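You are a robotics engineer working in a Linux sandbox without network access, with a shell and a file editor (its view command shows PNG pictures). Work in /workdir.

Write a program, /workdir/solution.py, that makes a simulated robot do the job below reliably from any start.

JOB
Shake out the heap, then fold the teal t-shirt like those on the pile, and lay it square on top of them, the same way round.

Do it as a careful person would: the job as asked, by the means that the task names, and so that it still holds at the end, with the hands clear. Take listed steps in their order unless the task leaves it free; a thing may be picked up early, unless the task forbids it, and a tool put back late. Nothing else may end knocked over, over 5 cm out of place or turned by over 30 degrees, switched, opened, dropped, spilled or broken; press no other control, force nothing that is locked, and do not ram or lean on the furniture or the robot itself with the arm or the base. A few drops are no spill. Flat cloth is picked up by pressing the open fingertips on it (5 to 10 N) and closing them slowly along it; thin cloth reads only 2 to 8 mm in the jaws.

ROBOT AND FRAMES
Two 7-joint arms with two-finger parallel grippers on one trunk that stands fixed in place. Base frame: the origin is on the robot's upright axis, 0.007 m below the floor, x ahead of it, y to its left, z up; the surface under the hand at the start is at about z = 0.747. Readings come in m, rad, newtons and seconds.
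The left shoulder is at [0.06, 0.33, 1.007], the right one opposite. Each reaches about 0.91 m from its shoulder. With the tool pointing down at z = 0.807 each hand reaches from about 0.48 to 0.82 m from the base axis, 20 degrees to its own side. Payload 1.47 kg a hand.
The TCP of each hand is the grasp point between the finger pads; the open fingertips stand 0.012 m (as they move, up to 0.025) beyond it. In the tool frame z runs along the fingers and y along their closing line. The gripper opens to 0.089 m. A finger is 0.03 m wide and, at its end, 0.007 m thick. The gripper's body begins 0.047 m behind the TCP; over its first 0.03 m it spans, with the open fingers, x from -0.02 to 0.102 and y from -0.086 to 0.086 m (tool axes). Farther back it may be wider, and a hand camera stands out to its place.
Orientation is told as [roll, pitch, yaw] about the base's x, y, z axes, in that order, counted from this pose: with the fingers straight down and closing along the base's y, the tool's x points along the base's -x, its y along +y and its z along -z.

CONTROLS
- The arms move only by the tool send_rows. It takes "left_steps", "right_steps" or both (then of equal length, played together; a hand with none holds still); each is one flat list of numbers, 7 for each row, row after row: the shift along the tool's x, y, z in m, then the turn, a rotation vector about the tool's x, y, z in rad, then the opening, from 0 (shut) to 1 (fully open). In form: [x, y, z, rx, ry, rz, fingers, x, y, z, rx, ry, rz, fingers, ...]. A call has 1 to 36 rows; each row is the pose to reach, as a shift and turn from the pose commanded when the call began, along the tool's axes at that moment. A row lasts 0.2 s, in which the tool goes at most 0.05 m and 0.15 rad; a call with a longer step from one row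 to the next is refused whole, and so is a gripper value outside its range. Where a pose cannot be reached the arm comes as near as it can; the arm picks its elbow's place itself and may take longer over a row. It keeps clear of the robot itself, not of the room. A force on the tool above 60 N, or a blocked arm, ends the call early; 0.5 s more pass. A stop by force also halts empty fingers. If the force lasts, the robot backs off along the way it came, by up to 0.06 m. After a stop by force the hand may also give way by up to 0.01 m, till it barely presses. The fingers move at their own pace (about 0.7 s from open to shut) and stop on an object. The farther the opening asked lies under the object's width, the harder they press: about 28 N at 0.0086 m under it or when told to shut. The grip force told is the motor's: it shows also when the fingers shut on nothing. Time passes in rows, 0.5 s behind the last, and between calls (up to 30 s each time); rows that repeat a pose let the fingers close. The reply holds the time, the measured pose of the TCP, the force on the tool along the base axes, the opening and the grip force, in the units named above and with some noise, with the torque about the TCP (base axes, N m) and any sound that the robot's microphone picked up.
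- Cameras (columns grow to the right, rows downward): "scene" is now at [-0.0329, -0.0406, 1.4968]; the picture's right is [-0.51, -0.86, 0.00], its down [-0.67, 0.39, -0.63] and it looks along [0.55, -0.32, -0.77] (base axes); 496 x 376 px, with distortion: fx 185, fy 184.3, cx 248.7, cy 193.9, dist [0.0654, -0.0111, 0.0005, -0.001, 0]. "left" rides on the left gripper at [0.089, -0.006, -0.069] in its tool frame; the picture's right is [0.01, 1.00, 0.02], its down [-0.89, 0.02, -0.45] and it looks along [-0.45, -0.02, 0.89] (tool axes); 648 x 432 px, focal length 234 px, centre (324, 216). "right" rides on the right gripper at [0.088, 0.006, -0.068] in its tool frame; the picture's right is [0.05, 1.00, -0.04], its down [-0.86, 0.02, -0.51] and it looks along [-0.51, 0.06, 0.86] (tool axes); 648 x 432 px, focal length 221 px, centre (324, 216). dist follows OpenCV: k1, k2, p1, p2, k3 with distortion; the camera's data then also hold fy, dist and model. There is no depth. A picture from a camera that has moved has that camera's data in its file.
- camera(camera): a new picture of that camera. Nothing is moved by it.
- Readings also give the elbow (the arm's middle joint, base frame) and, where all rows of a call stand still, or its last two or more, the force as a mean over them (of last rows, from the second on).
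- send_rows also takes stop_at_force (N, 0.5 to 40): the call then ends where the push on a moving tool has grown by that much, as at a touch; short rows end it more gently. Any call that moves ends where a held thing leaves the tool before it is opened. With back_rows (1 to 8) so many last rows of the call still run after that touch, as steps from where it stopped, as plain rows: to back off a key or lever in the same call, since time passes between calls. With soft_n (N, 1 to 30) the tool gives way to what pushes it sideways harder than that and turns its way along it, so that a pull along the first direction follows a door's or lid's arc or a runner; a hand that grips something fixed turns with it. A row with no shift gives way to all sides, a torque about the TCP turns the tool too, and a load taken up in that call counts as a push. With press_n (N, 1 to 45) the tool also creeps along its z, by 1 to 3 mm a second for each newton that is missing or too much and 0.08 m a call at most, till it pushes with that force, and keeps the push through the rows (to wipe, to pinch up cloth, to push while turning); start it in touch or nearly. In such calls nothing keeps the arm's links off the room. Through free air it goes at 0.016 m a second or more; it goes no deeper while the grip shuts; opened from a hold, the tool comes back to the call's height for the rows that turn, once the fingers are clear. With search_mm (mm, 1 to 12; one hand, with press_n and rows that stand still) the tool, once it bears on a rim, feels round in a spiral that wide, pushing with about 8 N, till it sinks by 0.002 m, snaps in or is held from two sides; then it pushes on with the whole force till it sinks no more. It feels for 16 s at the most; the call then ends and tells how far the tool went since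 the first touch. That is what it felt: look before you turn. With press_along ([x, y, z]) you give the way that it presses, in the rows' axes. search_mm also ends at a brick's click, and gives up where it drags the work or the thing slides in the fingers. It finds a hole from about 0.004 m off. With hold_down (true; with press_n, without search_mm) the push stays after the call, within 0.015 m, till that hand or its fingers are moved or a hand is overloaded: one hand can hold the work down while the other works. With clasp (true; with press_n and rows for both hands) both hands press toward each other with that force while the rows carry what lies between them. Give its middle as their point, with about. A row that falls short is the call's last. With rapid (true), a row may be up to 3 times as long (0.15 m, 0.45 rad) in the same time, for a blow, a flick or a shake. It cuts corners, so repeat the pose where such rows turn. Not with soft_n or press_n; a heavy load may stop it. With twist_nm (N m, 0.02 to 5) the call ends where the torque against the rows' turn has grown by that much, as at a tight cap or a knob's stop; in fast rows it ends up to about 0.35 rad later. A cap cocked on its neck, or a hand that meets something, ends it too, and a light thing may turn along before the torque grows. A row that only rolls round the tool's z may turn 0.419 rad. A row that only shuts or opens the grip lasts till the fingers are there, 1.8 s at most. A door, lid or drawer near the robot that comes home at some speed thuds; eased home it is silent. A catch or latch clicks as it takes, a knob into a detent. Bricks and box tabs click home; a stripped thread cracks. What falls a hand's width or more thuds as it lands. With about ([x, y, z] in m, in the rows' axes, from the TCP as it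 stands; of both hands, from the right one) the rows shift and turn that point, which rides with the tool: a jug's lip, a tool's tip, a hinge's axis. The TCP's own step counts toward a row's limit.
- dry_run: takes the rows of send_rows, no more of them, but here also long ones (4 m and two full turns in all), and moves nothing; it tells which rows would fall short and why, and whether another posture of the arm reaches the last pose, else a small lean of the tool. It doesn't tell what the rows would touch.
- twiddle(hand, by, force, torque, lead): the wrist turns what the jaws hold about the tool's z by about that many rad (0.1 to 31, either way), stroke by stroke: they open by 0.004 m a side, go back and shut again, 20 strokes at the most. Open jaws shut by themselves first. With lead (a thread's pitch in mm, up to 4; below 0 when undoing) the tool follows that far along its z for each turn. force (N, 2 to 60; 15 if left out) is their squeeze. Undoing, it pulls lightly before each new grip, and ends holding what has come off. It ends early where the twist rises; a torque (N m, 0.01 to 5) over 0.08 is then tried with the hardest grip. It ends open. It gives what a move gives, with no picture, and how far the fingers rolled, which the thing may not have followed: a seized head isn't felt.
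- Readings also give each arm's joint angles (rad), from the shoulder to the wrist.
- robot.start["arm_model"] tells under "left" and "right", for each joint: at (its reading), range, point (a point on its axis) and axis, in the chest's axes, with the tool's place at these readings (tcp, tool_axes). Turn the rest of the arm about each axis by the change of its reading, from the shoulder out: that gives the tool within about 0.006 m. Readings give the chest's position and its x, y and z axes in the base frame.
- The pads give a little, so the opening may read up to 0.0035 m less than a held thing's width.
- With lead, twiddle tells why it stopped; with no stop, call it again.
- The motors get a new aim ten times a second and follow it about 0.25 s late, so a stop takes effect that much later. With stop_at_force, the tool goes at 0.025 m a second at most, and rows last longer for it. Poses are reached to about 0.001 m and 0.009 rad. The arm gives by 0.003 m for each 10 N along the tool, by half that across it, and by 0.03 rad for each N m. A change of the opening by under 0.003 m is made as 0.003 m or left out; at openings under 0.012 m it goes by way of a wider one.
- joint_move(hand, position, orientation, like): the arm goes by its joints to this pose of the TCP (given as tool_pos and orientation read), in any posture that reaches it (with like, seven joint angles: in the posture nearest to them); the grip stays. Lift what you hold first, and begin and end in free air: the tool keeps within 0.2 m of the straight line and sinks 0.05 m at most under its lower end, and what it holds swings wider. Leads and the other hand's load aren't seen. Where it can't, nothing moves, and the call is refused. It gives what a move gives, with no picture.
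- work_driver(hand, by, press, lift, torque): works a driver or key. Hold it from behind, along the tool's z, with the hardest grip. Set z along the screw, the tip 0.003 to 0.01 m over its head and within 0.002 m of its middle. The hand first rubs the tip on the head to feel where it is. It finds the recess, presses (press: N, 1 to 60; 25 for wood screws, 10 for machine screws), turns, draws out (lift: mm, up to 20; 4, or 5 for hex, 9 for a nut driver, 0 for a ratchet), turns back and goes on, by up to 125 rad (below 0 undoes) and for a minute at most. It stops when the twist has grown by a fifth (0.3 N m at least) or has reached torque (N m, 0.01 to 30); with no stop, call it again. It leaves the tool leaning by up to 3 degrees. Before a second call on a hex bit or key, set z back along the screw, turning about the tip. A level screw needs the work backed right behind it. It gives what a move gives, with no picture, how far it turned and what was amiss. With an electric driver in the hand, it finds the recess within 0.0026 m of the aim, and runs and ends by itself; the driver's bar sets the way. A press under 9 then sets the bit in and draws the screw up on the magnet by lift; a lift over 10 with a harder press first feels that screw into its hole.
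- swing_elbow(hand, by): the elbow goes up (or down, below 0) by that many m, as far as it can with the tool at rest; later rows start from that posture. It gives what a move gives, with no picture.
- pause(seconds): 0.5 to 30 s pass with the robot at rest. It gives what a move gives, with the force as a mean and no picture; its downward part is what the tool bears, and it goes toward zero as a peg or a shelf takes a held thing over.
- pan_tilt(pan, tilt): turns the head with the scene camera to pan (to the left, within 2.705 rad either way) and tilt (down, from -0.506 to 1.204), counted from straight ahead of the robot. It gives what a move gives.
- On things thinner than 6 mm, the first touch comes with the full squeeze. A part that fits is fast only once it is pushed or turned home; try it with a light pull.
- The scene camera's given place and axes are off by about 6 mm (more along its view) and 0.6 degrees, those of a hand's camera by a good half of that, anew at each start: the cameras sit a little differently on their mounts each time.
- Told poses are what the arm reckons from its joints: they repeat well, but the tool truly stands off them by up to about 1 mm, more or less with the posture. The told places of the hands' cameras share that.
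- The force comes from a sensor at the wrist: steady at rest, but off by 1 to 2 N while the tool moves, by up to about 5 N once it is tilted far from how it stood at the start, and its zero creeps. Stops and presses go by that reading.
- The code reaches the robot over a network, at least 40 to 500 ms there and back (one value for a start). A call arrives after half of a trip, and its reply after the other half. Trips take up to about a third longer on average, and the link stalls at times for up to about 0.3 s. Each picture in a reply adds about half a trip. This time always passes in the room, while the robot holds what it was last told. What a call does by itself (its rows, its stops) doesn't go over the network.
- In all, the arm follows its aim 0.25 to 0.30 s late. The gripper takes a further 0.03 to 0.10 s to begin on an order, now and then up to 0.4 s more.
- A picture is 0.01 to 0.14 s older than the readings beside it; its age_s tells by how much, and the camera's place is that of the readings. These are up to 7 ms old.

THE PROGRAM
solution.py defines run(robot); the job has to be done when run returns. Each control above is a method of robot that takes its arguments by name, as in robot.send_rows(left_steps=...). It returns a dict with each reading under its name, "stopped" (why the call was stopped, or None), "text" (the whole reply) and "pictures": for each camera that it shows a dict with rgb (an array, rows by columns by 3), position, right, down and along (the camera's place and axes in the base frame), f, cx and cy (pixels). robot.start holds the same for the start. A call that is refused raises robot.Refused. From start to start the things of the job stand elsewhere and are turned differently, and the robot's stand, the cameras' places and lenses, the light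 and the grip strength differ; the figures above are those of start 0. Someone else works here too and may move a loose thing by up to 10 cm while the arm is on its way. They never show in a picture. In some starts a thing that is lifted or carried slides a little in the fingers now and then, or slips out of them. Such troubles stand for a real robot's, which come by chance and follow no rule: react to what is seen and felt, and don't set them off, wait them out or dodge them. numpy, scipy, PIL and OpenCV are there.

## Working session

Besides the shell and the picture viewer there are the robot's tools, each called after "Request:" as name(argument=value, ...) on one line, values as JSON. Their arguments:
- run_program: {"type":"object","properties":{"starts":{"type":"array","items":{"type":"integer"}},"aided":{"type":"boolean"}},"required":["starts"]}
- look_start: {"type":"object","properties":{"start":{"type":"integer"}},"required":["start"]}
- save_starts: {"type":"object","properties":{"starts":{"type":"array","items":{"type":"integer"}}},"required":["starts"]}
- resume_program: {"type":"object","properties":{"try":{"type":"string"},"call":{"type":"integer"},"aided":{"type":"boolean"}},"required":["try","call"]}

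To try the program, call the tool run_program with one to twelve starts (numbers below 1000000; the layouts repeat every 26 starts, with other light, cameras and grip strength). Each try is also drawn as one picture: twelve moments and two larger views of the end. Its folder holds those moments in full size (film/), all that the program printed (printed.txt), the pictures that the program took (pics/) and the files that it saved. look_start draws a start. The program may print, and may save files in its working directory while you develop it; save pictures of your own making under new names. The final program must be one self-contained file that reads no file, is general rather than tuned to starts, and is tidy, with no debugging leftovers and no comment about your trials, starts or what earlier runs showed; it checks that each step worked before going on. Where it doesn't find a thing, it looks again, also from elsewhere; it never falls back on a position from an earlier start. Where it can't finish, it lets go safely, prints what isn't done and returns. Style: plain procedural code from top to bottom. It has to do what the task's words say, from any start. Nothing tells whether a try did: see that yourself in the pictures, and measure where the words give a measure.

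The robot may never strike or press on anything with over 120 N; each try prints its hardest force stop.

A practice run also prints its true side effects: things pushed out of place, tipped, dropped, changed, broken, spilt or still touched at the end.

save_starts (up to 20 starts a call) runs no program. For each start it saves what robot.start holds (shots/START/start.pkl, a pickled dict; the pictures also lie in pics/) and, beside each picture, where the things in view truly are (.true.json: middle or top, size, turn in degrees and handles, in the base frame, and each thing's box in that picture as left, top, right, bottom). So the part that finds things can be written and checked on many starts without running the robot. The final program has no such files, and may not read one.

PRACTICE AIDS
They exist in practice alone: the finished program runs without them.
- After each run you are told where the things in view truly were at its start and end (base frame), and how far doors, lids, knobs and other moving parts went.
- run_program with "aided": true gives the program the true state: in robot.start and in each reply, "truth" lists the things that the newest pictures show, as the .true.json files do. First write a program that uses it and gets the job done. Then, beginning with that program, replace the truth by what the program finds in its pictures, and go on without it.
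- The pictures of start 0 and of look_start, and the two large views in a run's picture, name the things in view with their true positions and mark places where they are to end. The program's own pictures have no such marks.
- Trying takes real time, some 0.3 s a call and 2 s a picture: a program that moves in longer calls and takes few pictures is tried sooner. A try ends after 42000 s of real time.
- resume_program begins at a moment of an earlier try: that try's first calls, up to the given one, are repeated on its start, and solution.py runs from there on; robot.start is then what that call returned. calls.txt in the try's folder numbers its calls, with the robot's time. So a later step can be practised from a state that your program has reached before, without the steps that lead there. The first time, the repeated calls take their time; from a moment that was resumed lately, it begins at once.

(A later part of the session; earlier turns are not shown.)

```bash
cd /workdir && cat src/10_motion.py src/20_vision.py src/25_fit.py
```

```text
"""Shake out a heaped t-shirt, fold it like those on the pile and lay it on top of them."""
from contextlib import suppress
from types import SimpleNamespace

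import cv2
import numpy as np
from scipy import ndimage, optimize
from scipy.spatial.transform import Rotation

HANDS = ("left", "right")
SHOULDER = {"left": np.array([0.06, 0.33, 1.007]), "right": np.array([0.06, -0.33, 1.007])}
REST = {"left": np.array([0.38, 0.50, 1.12]), "right": np.array([0.42, -0.50, 1.15])}
WRIST_REACH, WRIST_OFFSET, HAND_LENGTH, FINGERTIP = 0.649, 0.076, 0.247, 0.025
FULL_GAP = 0.089
NOMINAL_TABLE = 0.747
PILE_HEIGHT = 0.036
ROUNDS = 26
FINGERS_DOWN, TOOL_AT_ZERO = np.diag([1.0, -1, -1]), np.diag([-1.0, 1, -1])
TILTS = np.dstack(np.meshgrid(*[np.linspace(-1.32, 1.32, 67)] * 2)).reshape(-1, 2)


class Unfinished(Exception):
    """The job cannot go on."""


# ---------------------------------------------------------------- geometry

def size(v):
    return np.linalg.norm(v, axis=-1)


def unit(v):
    return np.asarray(v, float) / max(size(v), 1e-9)


def heading(v):
    return np.arctan2(v[..., 1], v[..., 0])


def ray(angle):
    return np.stack([np.cos(angle), np.sin(angle)], -1)


def left_of(v):
    return v[..., ::-1] * (-1, 1)


def wrap(angle, period=2 * np.pi):
    return (angle + period / 2) % period - period / 2


def turned(points, angle):
    points = np.asarray(points)
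    return points[..., :1] * ray(angle) + points[..., 1:] * left_of(ray(angle))


def excess(value, scale):
    """A cost that is nothing up to 0, and 1 at `scale`."""
    return (np.maximum(value, 0) / scale) ** 2


def cheapest(cost, low, high):
    """The least cost and its parameters, found by sampling ever more closely round the best ones."""
    random = np.random.default_rng(0)
    plans = random.uniform(low, high, (8000, len(low)))
    for width in (0.08, 0.04, 0.02, 0.01):
        best = plans[np.argsort(cost(plans))[:20]]
        plans = np.clip(random.normal(np.repeat(best, 100, axis=0), width * np.subtract(high, low)), low, high)
    costs = cost(plans)
    return costs.min(), plans[np.argmin(costs)]


# ---------------------------------------------------------------- arm motion
# A pose is the TCP's x, y and z, the heading of the tool's x, the fingers' tilt toward x and y, and their gap.

def axes(pose):
    tilt = Rotation.from_rotvec([pose[5], -pose[4], 0])
    return (tilt * Rotation.from_euler("z", pose[3])).as_matrix() @ FINGERS_DOWN


def pointing(tilt):
    angle = size(tilt)[..., None]
    return np.concatenate([tilt * np.sinc(angle / np.pi), -np.cos(angle)], -1)


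def where(job, hand):
    measured = Rotation.from_euler("xyz", job.reply[hand + "_orientation"]).as_matrix() @ TOOL_AT_ZERO
    tilt = unit(measured[:2, 2]) * np.arccos(np.clip(-measured[2, 2], -1, 1))
    yaw = heading(Rotation.from_rotvec([-tilt[1], tilt[0], 0]).apply(measured[:, 0]))
    yaw = job.yaw[hand] + wrap(yaw - job.yaw[hand])
    return np.array([*job.reply[hand + "_tool_pos"], yaw, *tilt, job.gap[hand]])


def fingertips(pose):
    return pose[:3] + FINGERTIP * pointing(pose[4:6])


def changed(pose, shift=(0, 0, 0), gap=None):
    return np.array([*(pose[:3] + shift), *pose[3:6], pose[6] if gap is None else gap])


def from_shoulder(hand, points):
    return np.asarray(points)[..., :2] - SHOULDER[hand][:2]


def spare_reach(hand, tips, tilt):
    """How far the arm is from being stretched."""
    fingers = pointing(tilt)
    wrist = tips - (HAND_LENGTH + FINGERTIP) * fingers - SHOULDER[hand]
    axial = (wrist * fingers).sum(-1)
    radial = np.sqrt(np.maximum(size(wrist) ** 2 - axial ** 2, 0))
    return WRIST_REACH - np.hypot(axial, radial - WRIST_OFFSET)


def spare_on_table(job, hand, points, yaw, leans):
    """The most reach that a hand has to spare with both fingertips on the table."""
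    tips = np.insert(points, 2, job.table, axis=-1)
    return np.max([spare_reach(hand, tips, lean * ray(yaw)) for lean in leans], axis=0)


def pose_at(job, hand, point, height, yaw, gap=0.0, lean=0.0, roll=0.0):
    """The pose with the fingertips' lowest corner at a height over a point, tilted as wanted if the reach allows.

    Leaning keeps both fingertips equally high, and rolling does not.
    """
    tilts = TILTS + (lean, roll)
    corner = np.abs(np.sin(tilts)) @ (0.012, 0.006 + gap / 2)
    tips = np.column_stack([point + 0.011 * np.tanh(5 * tilts[:, :1]) * ray(yaw), job.table + height + corner])
    cost = TILTS ** 2 @ (1, 1 + 300 * gap) + 300 * np.maximum(0.015 - spare_reach(hand, tips, turned(tilts, yaw)), 0)
    wrists = tips - HAND_LENGTH * pointing(turned(tilts, yaw))
    cost += 300 * sum(np.maximum(0.27 - size(from_shoulder(side, wrists)), 0) for side in HANDS)
    too_flat = (tilts[:, 0] < -0.3 - 5 * height) | (size(tilts) > 0.9 + 2 * height)
    best = np.argmin(cost + 1000 * too_flat)
    tilt = turned(tilts[best], yaw)
    return np.array([*(tips[best] - FINGERTIP * pointing(tilt)), yaw, *tilt, gap])


def within_reach(hand, pose):
    """The pose, tilted farther outward if the arm needs that."""
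    pose = pose.copy()
    for _ in range(60):
        if spare_reach(hand, fingertips(pose), pose[4:6]) < 0.012:
            pose[4:6] += 0.01 * unit(from_shoulder(hand, pose))
    return pose


def in_rows(job, routes, shift, turn, soft=False):
    """The routes cut into rows of a greatest shift and turn, the hands in step with each other."""
    routes = {hand: np.array([where(job, hand), *route]) for hand, route in routes.items()}
    legs = np.array([np.diff(route, axis=0) for route in routes.values()])
    rows = np.max([size(legs[..., :3]) / shift, (np.abs(legs[..., 3]) + size(legs[..., 4:6])) / turn,
                   soft * np.abs(legs[..., 6]) / 0.025], axis=(0, 1))
    marks = np.concatenate([[0], np.cumsum(np.maximum(np.ceil(rows), 1))])
    times = sorted([*np.arange(1, marks[-1] + 1), *([0.4, marks[-1] - 0.4] if soft else [])])
    return {hand: np.array([np.interp(times, marks, column) for column in route.T]).T
            for hand, route in routes.items()}


def play(job, paths, **options):
    """Send one pose per row, or more rows where it is too far; tells whether all rows were played."""
    pace = 3 if options.get("rapid") else 1
    paths = in_rows(job, paths, 0.0495 * pace, 0.148 * pace)
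    for first in range(0, len(next(iter(paths.values()))), 36):
        steps = {}
        for hand, path in paths.items():
            here = where(job, hand)
            frame = axes(here)
            steps[hand + "_steps"] = [
                float(value) for pose in path[first:first + 36] for value in (
                    *(frame.T @ (pose[:3] - here[:3])),
                    *Rotation.from_matrix(frame.T @ axes(pose)).as_rotvec(),
                    np.clip(pose[6] / FULL_GAP, 0, 1))]
        job.reply = job.robot.send_rows(**steps, **options)
        cut = bool(job.reply["stopped"]) or "out of reach" in job.reply["text"]
        for hand, path in paths.items():
            rows = path[first:first + 36]
            last = np.argmin(size(rows[:, :3] - job.reply[hand + "_tool_pos"])) if cut else -1
            job.yaw[hand], job.gap[hand] = rows[last, 3], rows[last, 6]
        log_move(job, paths, options)  #D
        if cut:
            return False
    return True


def glide(job, routes, step=0.045, **options):
    """Move through waypoints, starting and ending softly."""
    return play(job, in_rows(job, routes, step, 0.14, soft=True), **options)


def lifted_clear(job, hand):
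    here = where(job, hand)
    return changed(here, (0, 0, max(0.0, job.table + 0.16 - here[2])))


def unwind(job, hand, pose):
    """Bring an empty hand to a pose in free air with the elbow up and the wrist within its range, if it can."""
    outward = float(heading(from_shoulder(hand, pose)))
    with suppress(job.robot.Refused):
        job.reply = job.robot.joint_move(
            hand=hand, position=pose[:3].tolist(),
            orientation=Rotation.from_matrix(axes(pose) @ TOOL_AT_ZERO).as_euler("xyz").tolist(),
            like=[outward if hand == "right" else -outward, -0.2, 0, 1.7, 0, 1.5, 0])
        job.yaw[hand] = pose[3]
        log_move(job, {hand: [where(job, hand)]}, {"joint": 1})  #D


def travel(job, hand, pose):
    """Raise an empty hand and bring it to a pose, in a posture that leaves room for the other arm."""
    arrived = size(where(job, hand) - pose) < 0.02 or glide(job, {hand: [lifted_clear(job, hand), pose]})
    if not arrived or abs(job.reply[hand + "_joint angles"][2]) > 0.3:
        unwind(job, hand, pose)


def rest_pose(hand):
    return np.array([*REST[hand], heading(from_shoulder(hand, REST[hand])), 0, 0, FULL_GAP])


def park(job, hand):
    travel(job, hand, rest_pose(hand))

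# ---------------------------------------------------------------- seeing
# Pictures are redrawn onto a map of the table, whose columns run along x and whose rows run along y.

CELL = 0.002
MAP_ORIGIN = np.array([0.10, -1.15])
MAP_SHAPE = (800, 500)


def to_cells(points):
    return (np.asarray(points) - MAP_ORIGIN) / CELL


def from_cells(cells):
    return np.asarray(cells) * CELL + MAP_ORIGIN


def map_points():
    return from_cells(np.dstack(np.meshgrid(np.arange(MAP_SHAPE[1]), np.arange(MAP_SHAPE[0]))))


def points_of(mask):
    return from_cells(np.argwhere(mask)[:, ::-1])


def sample(field, points):
    cells = np.rint(to_cells(points)).astype(int)
    return field[np.clip(cells[..., 1], 0, MAP_SHAPE[0] - 1), np.clip(cells[..., 0], 0, MAP_SHAPE[1] - 1)]


def depth_in(mask):
    return cv2.distanceTransform(np.pad(mask, 1).astype(np.uint8), cv2.DIST_L2, 5)[1:-1, 1:-1] * CELL


def distance_to(mask):
    return np.minimum(cv2.distanceTransform((~mask).astype(np.uint8), cv2.DIST_L2, 5), 1e4) * CELL


def grown(mask, radius):
    return distance_to(mask) <= radius


def opened(mask, radius):
    return grown(depth_in(mask) > radius, radius) & mask


def area(mask):
    return mask.sum() * CELL ** 2


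def pieces(mask, least=0.0):
    """The connected parts of a mask, largest first."""
    count, labels, stats, _ = cv2.connectedComponentsWithStats(mask.astype(np.uint8))
    order = sorted(range(1, count), key=lambda k: -stats[k, cv2.CC_STAT_AREA])
    return [labels == k for k in order if stats[k, cv2.CC_STAT_AREA] * CELL ** 2 > least]


def outline(mask):
    contours = cv2.findContours(mask.astype(np.uint8), cv2.RETR_EXTERNAL, cv2.CHAIN_APPROX_NONE)[0]
    return from_cells(max(contours, key=len)[:, 0])


def filled(polygon):
    corners = np.rint(to_cells(polygon)).astype(np.int32)
    return cv2.fillPoly(np.zeros(MAP_SHAPE, np.uint8), [corners], 1) > 0


def hull(mask):
    return filled(cv2.convexHull(points_of(mask).astype(np.float32))[:, 0])


def pixels(picture, points):
    offset = np.asarray(points) - picture["position"]
    depth = np.maximum(offset @ picture["along"], 1e-3)
    x, y = offset @ picture["right"] / depth, offset @ picture["down"] / depth
    k1, k2 = picture.get("dist", (0, 0))[:2]
    square = np.minimum(x * x + y * y, 3)
    bulge = 1 + k1 * square + k2 * square ** 2
    return np.stack([picture["cx"] + picture["f"] * x * bulge,
                     picture["cy"] + picture.get("fy", picture["f"]) * y * bulge], -1).astype(np.float32)


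def unhidden(picture, pose):
    """The pixels of a hand's picture that its own gripper does not cover."""
    clear = np.ones(picture["rgb"].shape[:2], np.uint8)
    clear[int(picture["cy"] + 0.62 * picture["f"]):] = 0
    half = pose[6] / 2
    for side in (-1, 1):
        finger = np.array([(x, side * y, z) for x in (-0.02, 0.02) for y, z in (
            (half - 0.005, 0.02), (half + 0.013, 0.02), (half - 0.005, -0.05), (half + 0.04, -0.05))])
        shape = cv2.convexHull(pixels(picture, pose[:3] + finger @ axes(pose).T))
        cv2.fillConvexPoly(clear, shape.astype(np.int32), 0)
    return clear


def redraw(picture, points):
    """The picture's colours at a grid of points in the room, and which of them it shows."""
    spots = pixels(picture, points)
    clear = picture.get("clear", np.ones(picture["rgb"].shape[:2], np.uint8))
    colours = cv2.remap(np.ascontiguousarray(picture["rgb"]), spots, None, cv2.INTER_LINEAR,
                        borderMode=cv2.BORDER_REPLICATE)
    return colours.astype(np.float32), cv2.remap(clear, spots, None, cv2.INTER_NEAREST) > 0


def from_above(picture, height):
    return redraw(picture, np.dstack([map_points(), np.full(MAP_SHAPE, height)]))


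def teal(colours, level=0.03):
    red, green, blue = np.moveaxis(cv2.GaussianBlur(colours, (0, 0), 0.8), -1, 0)
    total = red + green + blue + 10
    return ((green - red) / total > level) & (blue > red) & (blue - red < 1.8 * (green - red))


def teal_things(colours, seen):
    return [ndimage.binary_fill_holes(piece) for piece in pieces(opened(teal(colours) & seen, 0.006), 0.008)]


def blueness(colours, mask):
    red, green, blue = np.median(colours[mask], axis=0)
    return (blue - red) / max(green - red, 1)


def print_in(colours, cloth):
    """The light part of the chest print, where the cloth shows it."""
    plain = np.median(colours[cloth], axis=0)
    light = (depth_in(cloth) > 0.006) & (colours[..., 0] > 1.15 * plain[1]) & (colours[..., 1] > 1.15 * plain[1])
    return opened(light, 0.003)


def with_print(colours, cloth, allowed):
    """The cloth together with its print, which is not teal but is bluer than the table."""
    near = grown(hull(cloth), 0.02) & allowed & ~grown(cloth, 0.003)
    if near.any():
        smooth = cv2.GaussianBlur(colours, (0, 0), 0.8) + 3
        blue = smooth[..., 2] / smooth.sum(2)
        level = np.percentile(blue[near], 40)
        bluer = opened(near & (blue > level + max(0.45 * (np.median(blue[cloth]) - level), 0.04)), 0.003)
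        cloth = pieces(cloth | grown(bluer, 0.004) & (grown(cloth, 0.003) | bluer))[0]
    return ndimage.binary_fill_holes(cloth)


def bare_table(colours, seen, cloth):
    """The stretch of table top round the cloth, up to the sharp edges of other things and of the table."""
    smooth = cv2.GaussianBlur(colours, (0, 0), 2.2) + 12
    shares = smooth / smooth.sum(2, keepdims=True)
    light = np.log(smooth.sum(2))
    tint = np.sqrt(sum((slope ** 2).sum(2) for slope in np.gradient(shares, axis=(0, 1))))
    slopes = np.dstack(np.gradient(light))
    around = grown(cloth, 0.08) & ~grown(cloth, 0.02) & seen
    plain = slopes[around & (tint < 2 * np.median(tint[around]))]
    spread, directions = np.linalg.eigh(np.cov(plain.T))
    shade = np.linalg.norm(slopes @ directions / np.maximum(5 * np.sqrt(spread), 0.02), axis=2)
    edges = np.zeros(MAP_SHAPE, bool)
    for piece in pieces((tint > max(0.0022, 3.5 * np.median(tint[around]))) | (shade > 1), 0.0005):
        edges |= piece
    inner = pieces(depth_in(seen & ~edges & ~cloth) > 0.02, 0.01)
    return grown(max(inner, key=lambda piece: (piece & around).sum()), 0.026) if inner else seen & False


def photo(job, hand):
    picture = dict(job.robot.camera(camera=hand)["pictures"][hand])
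    pose = changed(where(job, hand), gap=job.reply[hand + "_finger_gap"])
    picture["clear"] = unhidden(picture, pose)
    picture["position"] = picture["position"] + axes(pose) @ job.lens_shift[hand]
    log_photo(job, hand, picture)  #D
    return picture


def camera_mount(job, hand):
    """Where a hand's camera sits in the tool's frame, and the tilt that points its clear view straight down."""
    picture, pose = job.robot.start["pictures"].get(hand) or photo(job, hand), where(job, hand)
    lens = (picture["position"] - pose[:3]) @ axes(pose)
    top_row = (picture["along"] - picture["down"] * picture["cy"] / picture["f"]) @ axes(pose)
    aim = unit(top_row) + unit(np.array([0, 0, 0.012]) - lens)
    return lens, np.arctan2(-aim[0], aim[2])


def view_pose(job, centre, height, yaw):
    """The pose of the right hand that brings its camera over `centre`, as nearly as the arm reaches."""
    lens, tilt = job.mount
    pose = np.array([*centre, job.table + height, yaw, *(tilt * ray(yaw)), FULL_GAP])
    pose[:3] -= axes(pose) @ lens
    pose[0] = max(pose[0], 0.27)
    while spare_reach("right", fingertips(pose), pose[4:6]) < 0.02:
        pose[:3] += 0.01 * unit(SHOULDER["right"] - pose[:3])
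    return pose


def look(job, centre, height, yaw=0.0):
    travel(job, "right", view_pose(job, centre, height, yaw))
    return photo(job, "right")


def shirt_in(job, picture, above=0.005):
    """The loose shirt as a picture shows it on the table, or None."""
    colours, seen = from_above(picture, job.table + above)
    pile = grown(job.pile.mask, 0.008)
    lens = picture["position"]
    scale = (lens[2] - job.table - above) / (lens[2] - job.table - PILE_HEIGHT)
    pile = hull(pile | filled(lens[:2] + (outline(pile) - lens[:2]) * scale))
    found = pieces(opened(teal(colours) & seen & ~pile & (job.room > -0.05), 0.003), 0.006)
    if not found:
        return None
    mask = with_print(colours, found[0], seen & ~pile & (job.room > 0))
    return SimpleNamespace(mask=mask, colours=colours, print=print_in(colours, mask),
                           centre=points_of(mask).mean(0), whole=not (grown(mask, 0.006) & ~seen).any())


def print_shift(job, picture):
    """How far from its place a picture shows the pile's print; None if that place is hidden."""
    colours, seen = from_above(picture, job.table + PILE_HEIGHT)
    around = size(map_points() - job.pile.print_at) < 0.052
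    printed = points_of(print_in(colours, job.pile.mask) & around)
    if not seen[around].all():
        return None
    return printed.mean(0) - job.pile.print_at if len(printed) else np.ones(2)


def find_shirt(job, height=0.5, above=0.005):
    """Look where the shirt was last, and from elsewhere if that does not show all of it."""
    places = [job.shirt_at, job.middle, job.middle + (0, -0.25), job.middle + (-0.15, 0.1)]
    shirt = None
    for _ in range(4):
        picture = look(job, places.pop(0), height)
        moved = print_shift(job, picture)
        log(job, "MOVED?", moved)  #D
        if moved is not None and size(moved) > 0.012:
            find_pile(job, job.pile.centre)
        shirt = shirt_in(job, picture, above) or shirt
        if shirt and shirt.whole:
            break
        places, height = ([shirt.centre] if shirt else []) + places, 0.58
    if not shirt:
        raise Unfinished("the t-shirt is not to be seen on the table")
    job.shirt_at = shirt.centre
    return shirt


def squared_up(mask, angle):
    """Middle, heading, length and width of a four-sided piece whose long sides run roughly toward `angle`."""
    edge, centre = outline(mask), points_of(mask).mean(0)
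    for _ in range(2):
        local = turned(edge - centre, -angle)
        sides = local[np.abs(local[:, 0]) < np.ptp(local[:, 0]) / 2 - 0.04]
        if min((sides[:, 1] > 0).sum(), (sides[:, 1] < 0).sum()) > 20:
            angle += np.mean([np.arctan(np.polyfit(*sides[sides[:, 1] * side > 0].T, 1)[0]) for side in (-1, 1)])
    along, across = turned(edge, -angle).T
    low, high = np.transpose([np.percentile(along, (3, 99)), np.percentile(across, (6, 94))])
    return SimpleNamespace(mask=mask, centre=turned((low + high) / 2, angle), angle=wrap(angle),
                           length=high[0] - low[0], width=high[1] - low[1])


def folded_shape(mask, printed):
    """The rectangle of a folded shirt that lies print up, heading toward its collar."""
    centre, _, degrees = cv2.minAreaRect(outline(mask).astype(np.float32))
    print_at = points_of(printed).mean(0)
    box = squared_up(mask, max(np.radians(degrees + 90 * np.arange(4)), key=lambda a: ray(a) @ (centre - print_at)))
    box.print_at = print_at
    return box


# ---------------------------------------------------------------- the table and what is on it

def pile_likeness(colours, mask):
    box = cv2.minAreaRect(outline(mask).astype(np.float32))[1]
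    return area(mask) / (box[0] * box[1]) + min(area(print_in(colours, mask)) / area(mask), 0.08) * 5


def behind_front_edge(views, things):
    """The far side of the table's front edge: a sharp, straight line that all views show at the same place."""
    best, limit = (-np.inf,), outline(hull(things))
    for angle in np.radians(np.arange(-20, 20.1, 0.5)):
        offsets = np.linspace(0.1, (limit @ ray(angle)).min(), 150)
        grid = offsets[:, None, None] * ray(angle) + np.linspace(-0.75, 0.1, 60)[:, None] * left_of(ray(angle))
        before, behind = grid - 0.006 * ray(angle), grid + 0.006 * ray(angle)
        steps = np.minimum([size(sample(colours, before) - sample(colours, behind)) for colours, _ in views], 50)
        shown = np.array([sample(seen, before) & sample(seen & ~things, behind) for _, seen in views])
        scores = ((steps * shown).sum(2) / (shown.sum(2) + 5)).min(0) * np.exp(2 * grid[..., 0].mean(1))
        best = max(best, (scores.max(), angle, offsets[np.argmax(scores)]))
    return map_points() @ ray(best[1]) > best[2]


def deepest_in_reach(mask):
    depth = depth_in(mask) * (size(from_shoulder("right", map_points())) < 0.62)
    return from_cells(np.unravel_index(np.argmax(depth), MAP_SHAPE)[::-1])


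def survey(job):
    """Map the free table, the pile and the heap from several views."""
    bare, views, finds = np.zeros(MAP_SHAPE, bool), [], []
    for centre in ((0.48, -0.25), (0.58, -0.50), (0.62, -0.15), (0.45, -0.45)):
        colours, seen = from_above(look(job, centre, 0.6), job.table)
        views.append((colours, seen))
        things = [thing for thing in teal_things(colours, seen) if blueness(colours, thing) < 1.48]
        if things:
            bare |= bare_table(colours, seen, np.any(things, axis=0))
        if len(things) >= 2:
            things.sort(key=lambda thing: -pile_likeness(colours, thing))
            heap = min(things[1:], key=lambda thing: abs(blueness(colours, thing) - blueness(colours, things[0])))
            finds.append((things[0], heap))
        if len(finds) == 2:
            break
    if not finds or not bare.any():
        raise Unfinished("the heap and the pile are not both to be seen")
    pile, heap = (np.any(masks, axis=0) for masks in zip(*finds))
    job.top = hull(bare | pile | heap) & behind_front_edge(views[:2], grown(pile | heap, 0.01))
    things = opened(job.top & ~bare & ~grown(pile | heap, 0.03), 0.012)
    job.free = job.top & ~np.any([np.zeros(MAP_SHAPE, bool), *pieces(things, 0.008)], axis=0)
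    job.elbowroom = distance_to(job.top & ~job.free)
    job.shirt_at = points_of(heap).mean(0)
    job.middle = deepest_in_reach(job.free & ~pile)
    touch_table(job, deepest_in_reach(bare & job.top & ~heap))
    if not find_pile(job, points_of(finds[0][0]).mean(0)):
        raise Unfinished("the pile cannot be measured")
    align_camera(job)
    find_pile(job, job.pile.centre)


def touch_table(job, spot):
    high, above, below = (pose_at(job, "right", spot, height, 0.0, 0.04) for height in (0.15, 0.035, -0.04))
    glide(job, {"right": [high, above]})
    if glide(job, {"right": [below]}, stop_at_force=4):
        raise Unfinished("the table is not felt where it was seen")
    play(job, {"right": [where(job, "right")] * 3}, press_n=5)
    job.table = fingertips(where(job, "right"))[2] + 0.001


def align_camera(job):
    """Correct the right camera's place on its hand, so that it sees the pile's print at one spot from everywhere."""
    spot = SHOULDER["right"][:2] + 0.45 * unit(from_shoulder("right", job.pile.centre))
    aside = job.pile.centre + 0.3 * unit(job.middle - job.pile.centre) - (0.06, 0)
    effects, shifts = [], []
    for centre, yaw in ((aside, 0.0), (spot, -0.9), (spot, 1.5)):
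        picture = look(job, centre, 0.5, yaw)
        shift = print_shift(job, picture)
        if shift is not None:
            slope = (job.pile.print_at - picture["position"][:2]) / (picture["position"][2] - job.table - PILE_HEIGHT)
            effects.extend(np.hstack([np.eye(2), -np.column_stack([np.eye(2), slope]) @ axes(where(job, "right"))]))
            shifts.extend(shift)
    if len(shifts) == 6:
        correction = np.linalg.lstsq(effects, shifts, rcond=None)[0][2:]
        log(job, "ALIGN", correction, np.array(shifts))  #D
        job.lens_shift["right"] = correction * (size(correction) < 0.025)


def pile_in(job, picture, near, height=PILE_HEIGHT):
    """The folded shirt that a picture shows whole, with its print, close to a point; or None."""
    colours, seen = from_above(picture, job.table + height)
    for mask in sorted(teal_things(colours, seen), key=lambda thing: size(points_of(thing).mean(0) - near))[:1]:
        prints = pieces(print_in(colours, hull(mask)), 0.001)
        if prints and not (grown(mask, 0.006) & ~seen).any():
            pile = folded_shape(mask, prints[0])
            log_map(job, "pile", colours, [mask, job.free], [pile.centre, pile.centre + 0.1 * ray(pile.angle)])  #D
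            log(job, "PILE", pile.centre, pile.angle, pile.length, pile.width, "print", pile.print_at)  #D
            if size(pile.centre - near) < 0.14 and pile.length * pile.width < 0.058:
                return pile
    return None


def find_pile(job, near):
    """Measure the pile from straight above and note how much room is left round it; tells whether it was seen."""
    for height in (0.4, 0.5, 0.58):
        pile = pile_in(job, look(job, near, height), near)
        if pile:
            job.pile = pile
            free = job.free & ~pile.mask
            job.room = depth_in(free) - distance_to(free)
            job.gangway = distance_to(job.top & ~free) - depth_in(job.top & ~free)
            return True
    return False


# ---------------------------------------------------------------- the cut of a t-shirt
# In the shirt's own frame x runs from the hem to the collar and y across; the origin is the body's middle.

HALF_CUT = np.array([(0.202, 0), (0.215, 0.052), (0.200, 0.066), (0.172, 0.140),
                     (0.115, 0.250), (0.030, 0.207), (0.043, 0.160), (-0.215, 0.157)])
CUT = np.vstack([HALF_CUT, HALF_CUT[:0:-1] * (1, -1)])
HEM_CORNERS, SLEEVE_TIPS, CUT_SHOULDERS = CUT[[7, 8]], CUT[[4, 11]], CUT[[3, 12]]
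CUT_AT = from_cells(MAP_SHAPE[::-1]) / 2 + MAP_ORIGIN / 2
CUT_MASK = filled(CUT + CUT_AT)
CUT_DISTANCE = distance_to(CUT_MASK) - depth_in(CUT_MASK)
CUT_EDGE = outline(CUT_MASK)[::10] - CUT_AT
CUT_COLLAR = np.array([(np.interp(abs(y), *HALF_CUT[:4].T[::-1]), y) for y in np.linspace(-0.1, 0.1, 31)])
CUT_SIDES = np.array([(x, y) for x in np.linspace(-0.15, -0.02, 8) for y in (-0.158, 0.158)])
CUT_HEM = np.linspace((-0.215, -0.08), (-0.215, 0.08), 7)


def smooth_sample(field, points):
    return ndimage.map_coordinates(field, to_cells(points).T[::-1], order=1, mode="nearest")


def mirrored(points, crease):
    """How far points lie beyond a crease (normal's heading, offset), and their mirror images in it."""
    beyond = points @ ray(crease[0]) - crease[1]
    return beyond, points - 2 * beyond[..., None] * ray(crease[0])


def misfits(edge, outside, centre, angle, crease, read):
    """Distances between a seen outline and the cut, laid at `centre` and `angle` and folded over at `crease`."""
    centre = np.asarray(centre)[..., None, :]
    beyond, image = mirrored(edge, crease)
    layers = [read(CUT_DISTANCE, turned(points - centre, -angle) + CUT_AT) for points in (edge, image)]
    model = turned(CUT_EDGE, angle) + centre
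    over, image = mirrored(model, crease)
    sticking_out = read(outside, np.where(over[..., None] > 0, image, model))
    return np.concatenate([np.maximum(beyond, np.minimum(*layers)), sticking_out], -1)


def fit_creased(shirt):
    """The best match of the cut, folded over along one crease, to the shirt's outline."""
    edge = outline(shirt.mask)
    normals = np.radians(np.arange(0, 360, 3))
    offsets = edge @ ray(normals).T
    rims = np.percentile(offsets, 90, axis=0)
    straight = np.exp(-((offsets - rims) / 0.015) ** 2).sum(0)
    peaks = np.flatnonzero(straight == ndimage.maximum_filter1d(straight, 11, mode="wrap"))
    edge, outside = edge[::max(len(edge) // 80, 1)], distance_to(shirt.mask)
    centres = shirt.centre + np.dstack(np.meshgrid(*[np.linspace(-0.14, 0.14, 15)] * 2)).reshape(-1, 2)
    guesses = []
    for peak in peaks[np.argsort(-straight[peaks])[:4]]:
        crease = normals[peak], rims[peak]
        kept = centres[mirrored(centres, crease)[0] < 0.03]
        for angle in np.radians(np.arange(0, 360, 10)):
            cost = np.abs(misfits(edge, outside, kept, angle, crease, sample)).mean(1)
            guesses.append((cost.min(), *kept[np.argmin(cost)], angle, *crease))
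    fits = [optimize.least_squares(lambda p: misfits(edge, outside, p[:2], p[2], p[3:], smooth_sample), guess[1:],
                                   loss="soft_l1", f_scale=0.005, diff_step=1e-3, max_nfev=25)
            for guess in sorted(guesses)[:8]]
    best = min(fits, key=lambda fit: fit.cost)
    return SimpleNamespace(centre=best.x[:2], angle=wrap(best.x[2]), crease=best.x[3:], error=np.abs(best.fun).mean())


def fit_open(shirt, angle):
    """The cut laid onto an open shirt by its collar, which lies roughly toward `angle`, and by its sides."""
    outside = distance_to(shirt.mask) - depth_in(shirt.mask)
    marks = np.vstack([CUT_COLLAR, CUT_SIDES])
    fits = [optimize.least_squares(lambda p: smooth_sample(outside, turned(marks, p[2]) + p[:2]),
                                   [*(shirt.centre + shift * left_of(ray(angle))), angle + turn],
                                   loss="soft_l1", f_scale=0.004)
            for shift in (-0.02, 0.02) for turn in (-0.1, 0.1)]
    best = min(fits, key=lambda fit: fit.cost)
    return SimpleNamespace(centre=best.x[:2], angle=wrap(best.x[2]), crease=(0, 9), error=np.abs(best.fun).mean())


def placed(fit, points):
    """Where points of the cut lie on the table."""
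    points = turned(points, fit.angle) + fit.centre
    over, image = mirrored(points, fit.crease)
    return np.where(over[..., None] > 0, image, points)
```

```bash
cd /workdir && N=330 C=6 python3 dev/ends.py 033_start182 033_start183 033_start185 033_start187 033_start188 033_start191 033_start192 033_start193; cat dev/ends.py
```

```text
# ends.py run... : pile frame view of the final picture with the pile's outline and truth marks (collar up)
from t_fit import *
N=int(os.environ.get('N',400)); H=0.17
def view(p,c,a,z):
    g=np.linspace(H,-H,N); X,Y=np.meshgrid(g,g,indexing='ij')
    P=c+turned(np.dstack([X,Y]),a)
    return np.ascontiguousarray(redraw(p,np.dstack([P,X*0+z]))[0].clip(0,255).astype('u1'))
def px(q,c,a): return np.rint((H-turned(np.array(q)[...,:2]-c,-a))[...,::-1]/(2*H)*N).astype('i4')
ims=[];L=[]
for d in sys.argv[1:]:
    ks=[];k=0
    for l in open(f'runs/{d}/log.txt'):
        if ' photo ' in l: k=int(l.split(' photo ')[1].split()[0])
        if 'NEAT?' in l: ks=[k]
    for kk in ([5] if os.environ.get('PILE') else [])+ks+[k]:
        job,p,T=ph(d,kk); job=ph(d)[0]; c,a,z=job.pile.centre,job.pile.angle,0.06 if kk>5 else .036
        if [kk]==ks and kk!=k:
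            b=box_of(shirt_in(job,p,0.014),heading(np.array(T['neck'])-T['centre'])); c,a,z=b.centre,b.angle,0.018
        im=view(p,c,a,job.table+z)
        cv2.polylines(im,[px(outline(job.pile.mask),job.pile.centre,job.pile.angle)],True,(255,255,0),1)
        if T and kk>5:
            for q in T['corners']: cv2.circle(im,tuple(map(int,px(q,c,a))),3,(255,0,0),1)
            cv2.circle(im,tuple(map(int,px(T['neck'],c,a))),3,(255,255,255),1)
        ims.append(im);L.append(d.split('start')[1]+' #%d'%kk)
montage(ims,int(os.environ.get('C',4)),'view/a.png',L)
```

View /workdir/view/a.png

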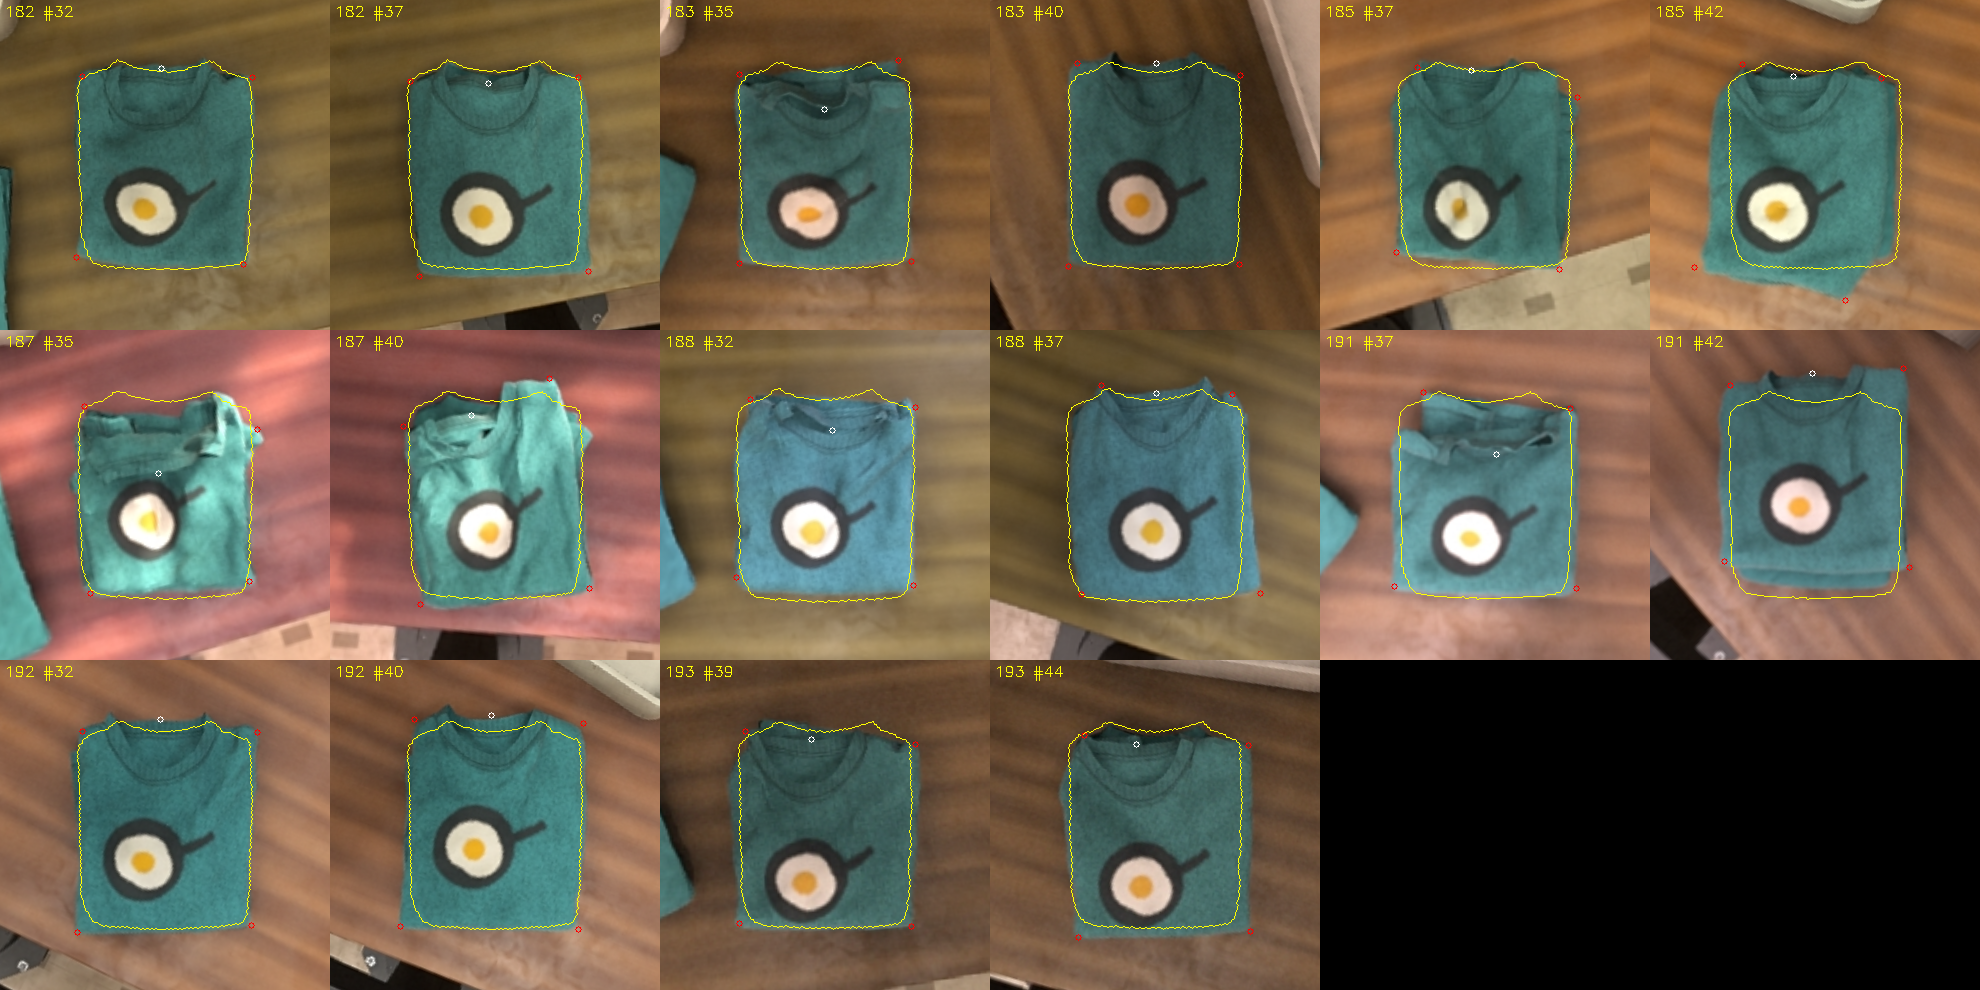

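```bash
cd /workdir && cat dev/seq.py; grep -v " move " runs/033_start184/log.txt | cut -c1-200 | sed -n 1,70p
```

```text
# seq.py scale ncol half run:first:last ...   ortho crops of the hand photos, centred on the true shirt
from t_fit import *
sc=float(sys.argv[1]); n=int(sys.argv[2]); half=float(sys.argv[3])
ims=[];L=[]
for a in sys.argv[4:]:
    d,*r=a.split(':'); fs=sorted(glob.glob(f'runs/{d}/ph*.pkl'))
    ks=[int(f[-7:-4]) for f in fs]
    if len(r)==2: ks=[k for k in ks if int(r[0])<=k<=int(r[1])] if int(r[0])>0 else ks[int(r[0]):]
    elif len(r)==1: ks=[int(k) if int(k)>0 else ks[int(k)] for k in r[0].split(',')]
    for k in ks:
        P=pickle.load(gzip.open(f'runs/{d}/ph{k:03d}.pkl')); p=P['picture']; job=SimpleNamespace(**P['job'])
        T=[t for t in P['truth'] if t['name']=='teal t-shirt']
        N=int(2*half/0.002*sc)
        if P['hand']=='scene':
            c=proj(p,T[0]['centre'] if T else P['reply']['right_tool_pos'])[0].astype(int); h=int(half*330)
            im=cv2.resize(np.pad(p['rgb'],((h,h),(h,h),(0,0)))[c[1]:c[1]+2*h,c[0]:c[0]+2*h],(N,N),interpolation=cv2.INTER_CUBIC)
        else:
            c=T[0]['centre'] if T else p['position']
            im=ortho(p,job.table+.01,c[0]-half,c[0]+half,c[1]-half,c[1]+half,0.002/sc)
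            if T and os.environ.get('MARK'):
                for q,col in zip(T[0]['own_corners']+[T[0]['neck']],[(255,0,0)]*2+[(255,255,0)]*2+[(255,255,255)]):
                    cv2.circle(im,(int((c[1]+half-q[1])/.002*sc),int((c[0]+half-q[0])/.002*sc)),3,col,1)
        ims.append(im);L.append(d.split('start')[1]+' #%d'%k)
montage(ims,n,'view/a.png',L)
[1 3/3]  mv l [ 0.38   0.5    1.12   0.487 -0.002 -0.001] F[-0.2, 0.2, 0.0] g88.8:0 {'joint': 1} 
[2 7/5]  mv r [ 0.42  -0.5    1.15  -0.44  -0.001  0.003] F[0.4, 0.0, -0.1] g88.8:0 {'joint': 1} 
[4 11/8]  mv r [ 0.413 -0.254  1.257  0.001  0.334 -0.005] F[-0.2, -0.1, -0.2] g88.8:0  
[5 11/9] photo 1 right {'own_corners': [[0.611, -0.294, 0.736], [0.56, -0.287, 0.775], [0.63, -0.228, 0.736], [0.541, -0.358, 0.736]], 'neck': [0.541, -0.251, 0.737], 'lies_open': 0.19, 'top_z': 0.824
[6 14/11]  mv r [ 0.513 -0.505  1.258  0.003  0.333 -0.001] F[-0.1, 0.2, 0.3] g88.8:0  
[7 14/12] photo 2 right {'own_corners': [[0.611, -0.294, 0.736], [0.56, -0.287, 0.775], [0.63, -0.228, 0.736], [0.541, -0.358, 0.736]], 'neck': [0.541, -0.251, 0.737], 'lies_open': 0.19, 'top_z': 0.82
[8 18/15]  mv r [ 0.518 -0.582  0.805 -0.001 -0.002  0.003] F[0.1, -0.1, -0.3] g39.2:0  
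[9 20/17]  mv r [ 0.517 -0.584  0.759 -0.    -0.002  0.004] F[-0.2, 0.1, 0.5] g39.2:0 {'stop_at_force': 4} !! stopped in row 3 (right hand): the force on the tool changed by as much as was asked; the 
[10 22/19]  mv r [ 0.518 -0.584  0.759 -0.002  0.     0.003] F[-3.2, 1.5, 7.6] g40.0:0 {'press_n': 5} 
[11 27/23]  mv r [ 0.426  0.071  1.042 -0.005  0.332 -0.001] F[-0.2, 0.2, 0.0] g88.8:0  
[12 29/25]  mv r [ 0.426  0.07   1.046  0.003  0.328 -0.003] F[-0.3, 0.0, -0.8] g88.8:0 {'joint': 1} 
[13 29/26] photo 3 right {'own_corners': [[0.611, -0.294, 0.736], [0.56, -0.287, 0.775], [0.63, -0.228, 0.736], [0.541, -0.358, 0.736]], 'neck': [0.541, -0.251, 0.737], 'lies_open': 0.19, 'top_z': 0.8
[13 29/26] PILE [0.493 0.068] -0.07354758156870389 0.20859668263305714 0.17374448387928504 print [0.449 0.083]
[14 32/28]  mv r [ 0.428 -0.231  1.145 -0.002  0.335  0.008] F[-0.1, 0.0, -0.3] g88.8:0  
[15 34/30]  mv r [ 0.429 -0.23   1.145  0.001  0.331 -0.002] F[-0.3, 0.1, -0.3] g88.8:0 {'joint': 1} 
[16 34/30] photo 4 right {'own_corners': [[0.611, -0.294, 0.736], [0.56, -0.287, 0.775], [0.63, -0.228, 0.736], [0.541, -0.358, 0.736]], 'neck': [0.541, -0.251, 0.737], 'lies_open': 0.19, 'top_z': 0.8
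[17 37/33]  mv r [ 0.346  0.024  1.147 -0.903  0.207 -0.257] F[0.0, -0.1, -0.4] g88.8:0  
[18 40/35]  mv r [ 0.346  0.025  1.145 -0.903  0.204 -0.265] F[0.0, -0.2, -0.4] g88.8:0 {'joint': 1} 
[19 40/36] photo 5 right {'own_corners': [[0.611, -0.294, 0.736], [0.56, -0.287, 0.775], [0.63, -0.228, 0.736], [0.541, -0.358, 0.736]], 'neck': [0.541, -0.251, 0.737], 'lies_open': 0.19, 'top_z': 0.8
[20 46/41]  mv r [ 0.392 -0.093  1.145  1.504  0.025  0.336] F[0.3, 0.4, 0.0] g88.8:0  
[21 46/42] photo 6 right {'own_corners': [[0.611, -0.294, 0.736], [0.56, -0.287, 0.775], [0.63, -0.228, 0.736], [0.541, -0.358, 0.736]], 'neck': [0.541, -0.251, 0.737], 'lies_open': 0.19, 'top_z': 0.8
[21 46/42] ALIGN [-0.001 -0.005 -0.01 ] [-0.    -0.005 -0.008 -0.002 -0.001  0.007]
[22 50/45]  mv r [0.426 0.064 1.046 0.006 0.333 0.   ] F[0.2, -0.1, -0.1] g88.8:0  
[23 53/48]  mv r [ 0.426  0.064  1.046 -0.     0.33  -0.   ] F[-0.1, -0.2, -0.4] g88.8:0 {'joint': 1} 
[24 53/49] photo 7 right {'own_corners': [[0.611, -0.294, 0.736], [0.56, -0.287, 0.775], [0.63, -0.228, 0.736], [0.541, -0.358, 0.736]], 'neck': [0.541, -0.251, 0.737], 'lies_open': 0.19, 'top_z': 0.8
[24 53/49] PILE [0.49  0.073] -0.0710353133474193 0.21410889438463865 0.1779913094886401 print [0.444 0.088]
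[25 56/51]  mv r [ 0.499 -0.282  1.146 -0.     0.33   0.002] F[0.1, 0.0, -0.2] g88.8:0  
[26 58/53]  mv r [ 0.498 -0.282  1.145  0.004  0.332  0.001] F[0.1, 0.0, -0.2] g88.8:0 {'joint': 1} 
[27 58/54] photo 8 right {'own_corners': [[0.611, -0.294, 0.736], [0.56, -0.287, 0.775], [0.63, -0.228, 0.736], [0.541, -0.358, 0.736]], 'neck': [0.541, -0.251, 0.737], 'lies_open': 0.19, 'top_z': 0.8
[27 58/54] MOVED? [0.    0.001]
[27 58/54] SINGLE tip [ 0.622 -0.188] 0.015981400385499
[28 63/77]  mv r [ 0.617 -0.205  0.769  1.257 -0.001 -0.002] F[0.4, -0.2, 1.2] g44.8:1  
[29 72/312]  mv r [ 0.617 -0.204  0.765  1.271  0.002 -0.005] F[-1.6, 0.5, 6.9] g7.7:9 {'press_n': 7} 
[30 79/444]  mv r [ 0.517 -0.279  1.357 -1.579  0.358  0.083] F[0.5, 0.1, -0.8] g3.5:28  
[31 82/493]  mv r [ 0.517 -0.279  1.357 -1.586  0.361  0.081] F[0.6, 0.1, -1.0] g3.5:28 {'rapid': True} 
[32 87/606]  mv r [ 0.523 -0.605  0.776 -1.582  0.005 -0.   ] F[0.1, 0.3, 0.7] g3.5:28  
[33 90/642]  mv r [ 0.521 -0.625  0.845 -1.582 -0.004  0.003] F[0.0, 0.4, -0.8] g29.6:0  
[34 94/652]  mv r [ 0.458 -0.373  1.145  0.004  0.339 -0.005] F[0.2, 0.0, -0.5] g87.7:0  
[35 94/653] photo 9 right {'own_corners': [[0.436, -0.452, 0.745], [0.493, -0.498, 0.752], [0.496, -0.608, 0.736], [0.546, -0.263, 0.746]], 'neck': [0.469, -0.385, 0.737], 'lies_open': 0.33, 'top_z': 
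[35 94/653] MOVED? [-0.     0.001]
[35 94/653] ROPE 0.3342393434913707 [0.161]
[35 94/653] SINGLE end [ 0.536 -0.26 ] 0.004000000189989805
[36 98/664]  mv r [ 0.541 -0.276  0.767 -1.257 -0.004  0.006] F[0.3, 0.1, -0.1] g45.1:0  
[37 102/723]  mv r [ 0.544 -0.277  0.762 -1.252  0.004 -0.004] F[0.2, 0.0, 6.2] g3.5:28 {'press_n': 7} 
[38 109/822]  mv r [ 0.518 -0.274  1.357  1.559  0.352  0.074] F[0.4, 0.2, -0.8] g3.2:28  
[39 112/863]  mv r [ 0.518 -0.275  1.357  1.563  0.356  0.08 ] F[0.2, 0.1, -0.9] g3.2:28 {'rapid': True} 
[40 117/954]  mv r [ 0.523 -0.606  0.776  1.557  0.005 -0.003] F[0.4, 0.4, 0.0] g3.2:28  
[41 120/972]  mv r [ 0.522 -0.626  0.845  1.557  0.002 -0.002] F[0.2, 0.1, -0.1] g30.4:0  
[42 125/976]  mv r [ 0.459 -0.375  1.147 -0.002  0.334 -0.005] F[-0.2, 0.1, -0.3] g87.2:0  
[43 125/977] photo 10 right {'own_corners': [[0.501, -0.371, 0.738], [0.547, -0.252, 0.736], [0.505, -0.181, 0.736], [0.518, -0.616, 0.74]], 'neck': [0.497, -0.413, 0.751], 'lies_open': 0.31, 'top_z':
[43 125/977] MOVED? [0.    0.001]
[43 125/977] ROPE 0.4242102512274192 [0.]
[43 125/977] PAIR 'ends' [ 0.529 -0.182  0.52  -0.606]
[44 131/990]  mv l [ 0.529 -0.181  0.767 -1.594 -0.002  0.002] F[-0.4, 0.1, -0.4] g40.3:0 r [ 0.52  -0.604  0.767 -1.588 -0.005  0.002] F[0.3, -0.2, -0.1] g40.0:0  
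[45 135/1054]  mv l [ 0.53  -0.184  0.762 -1.587  0.007 -0.01 ] F[-0.3, -0.2, 6.5] g4.5:28 r [ 0.519 -0.607  0.76  -1.596  0.     0.   ] F[-3.3, 0.1, 8.4] g3.2:28 {'press_n': 7} 
[46 139/1123]  mv l [ 0.495 -0.029  1.298 -1.577  0.27  -0.27 ] F[-1.1, 0.0, 0.3] g4.5:28 r [ 0.496 -0.417  1.297 -1.57   0.126  0.   ] F[-0.2, 0.2, -0.3] g3.2:28  
[47 142/1169]  mv l [ 0.495  0.016  1.301 -1.572  0.253 -0.209] F[-0.6, -0.6, -0.1] g4.5:28 r [ 0.495 -0.46   1.3   -1.571  0.142  0.002] F[0.2, 0.9, -0.7] g3.2:28 {'stop_at_force': 1.5} !! stopped in
[48 145/1222]  mv l [ 0.495  0.016  1.301 -1.572  0.253 -0.209] F[-1.0, -0.6, -0.1] g4.5:28 r [ 0.496 -0.46   1.299 -1.571  0.142  0.002] F[0.6, 1.1, -0.5] g3.2:28 {'rapid': True} 
[49 145/1225] photo 11 scene {'own_corners': [[0.495, -0.326, 1.001], [0.5, -0.054, 1.016], [0.5, 0.008, 1.268], [0.498, -0.469, 1.281]], 'neck': [0.486, -0.222, 1.191], 'lies_open': 0.14, 'top_z': 1.
[49 145/1225] HANG span 0.47003538734770917 open 0.5732007886953664 error 0.013067563470653878 print 0.0 ['hem', 'hem', 'sleeves', 'sleeves']
[49 145/1226] LAY 1.5174062717625127e-10 [ 0.603 -0.319] -1.5707573728955826 way -1 gain -0.02 depth 0.2699999999999999 span 0.45803538734770916 [2.5 0.  4.  5.5]
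[50 151/1324]  mv l [ 0.619 -0.09   0.77  -1.567  0.011 -0.002] F[-0.3, -0.2, -0.1] g4.5:28 r [ 0.618 -0.549  0.77  -1.573  0.004  0.002] F[0.3, 0.1, -0.1] g3.2:28  
[51 154/1352]  mv l [ 0.649 -0.09   0.84  -1.568  0.051 -0.037] F[-0.4, 0.2, -0.7] g30.4:0 r [ 0.647 -0.548  0.84  -1.573  0.004 -0.   ] F[0.1, -0.1, -0.2] g30.4:0  
[52 158/1357]  mv l [0.381 0.501 1.121 0.486 0.    0.   ] F[-0.6, -0.1, -0.2] g88.3:0  
[53 163/1360]  mv r [ 0.402 -0.323  1.147  0.005  0.328 -0.   ] F[0.3, 0.3, -0.3] g88.8:0  
[54 163/1361] photo 12 right {'own_corners': [[0.341, -0.418, 0.739], [0.355, -0.144, 0.746], [0.609, -0.089, 0.738], [0.615, -0.558, 0.742]], 'neck': [0.516, -0.319, 0.742], 'lies_open': 0.67, 'top_z
[54 163/1361] MOVED? [0.    0.001]
[54 163/1361] CREASED 0.00324005430835119 [('hem', 0.3), ('hem', 153.5), ('sleeves', 0.2), ('sleeves', 587.2)]
[54 163/1361] PAIR 'hem' [ 0.369 -0.152  0.353 -0.416]
[55 168/1372]  mv l [ 0.37  -0.152  0.766 -1.632  0.004  0.003] F[-0.1, 0.0, -0.2] g39.7:0 r [ 0.352 -0.416  0.768 -1.636  0.     0.   ] F[0.7, -0.2, 0.0] g39.7:0  
```

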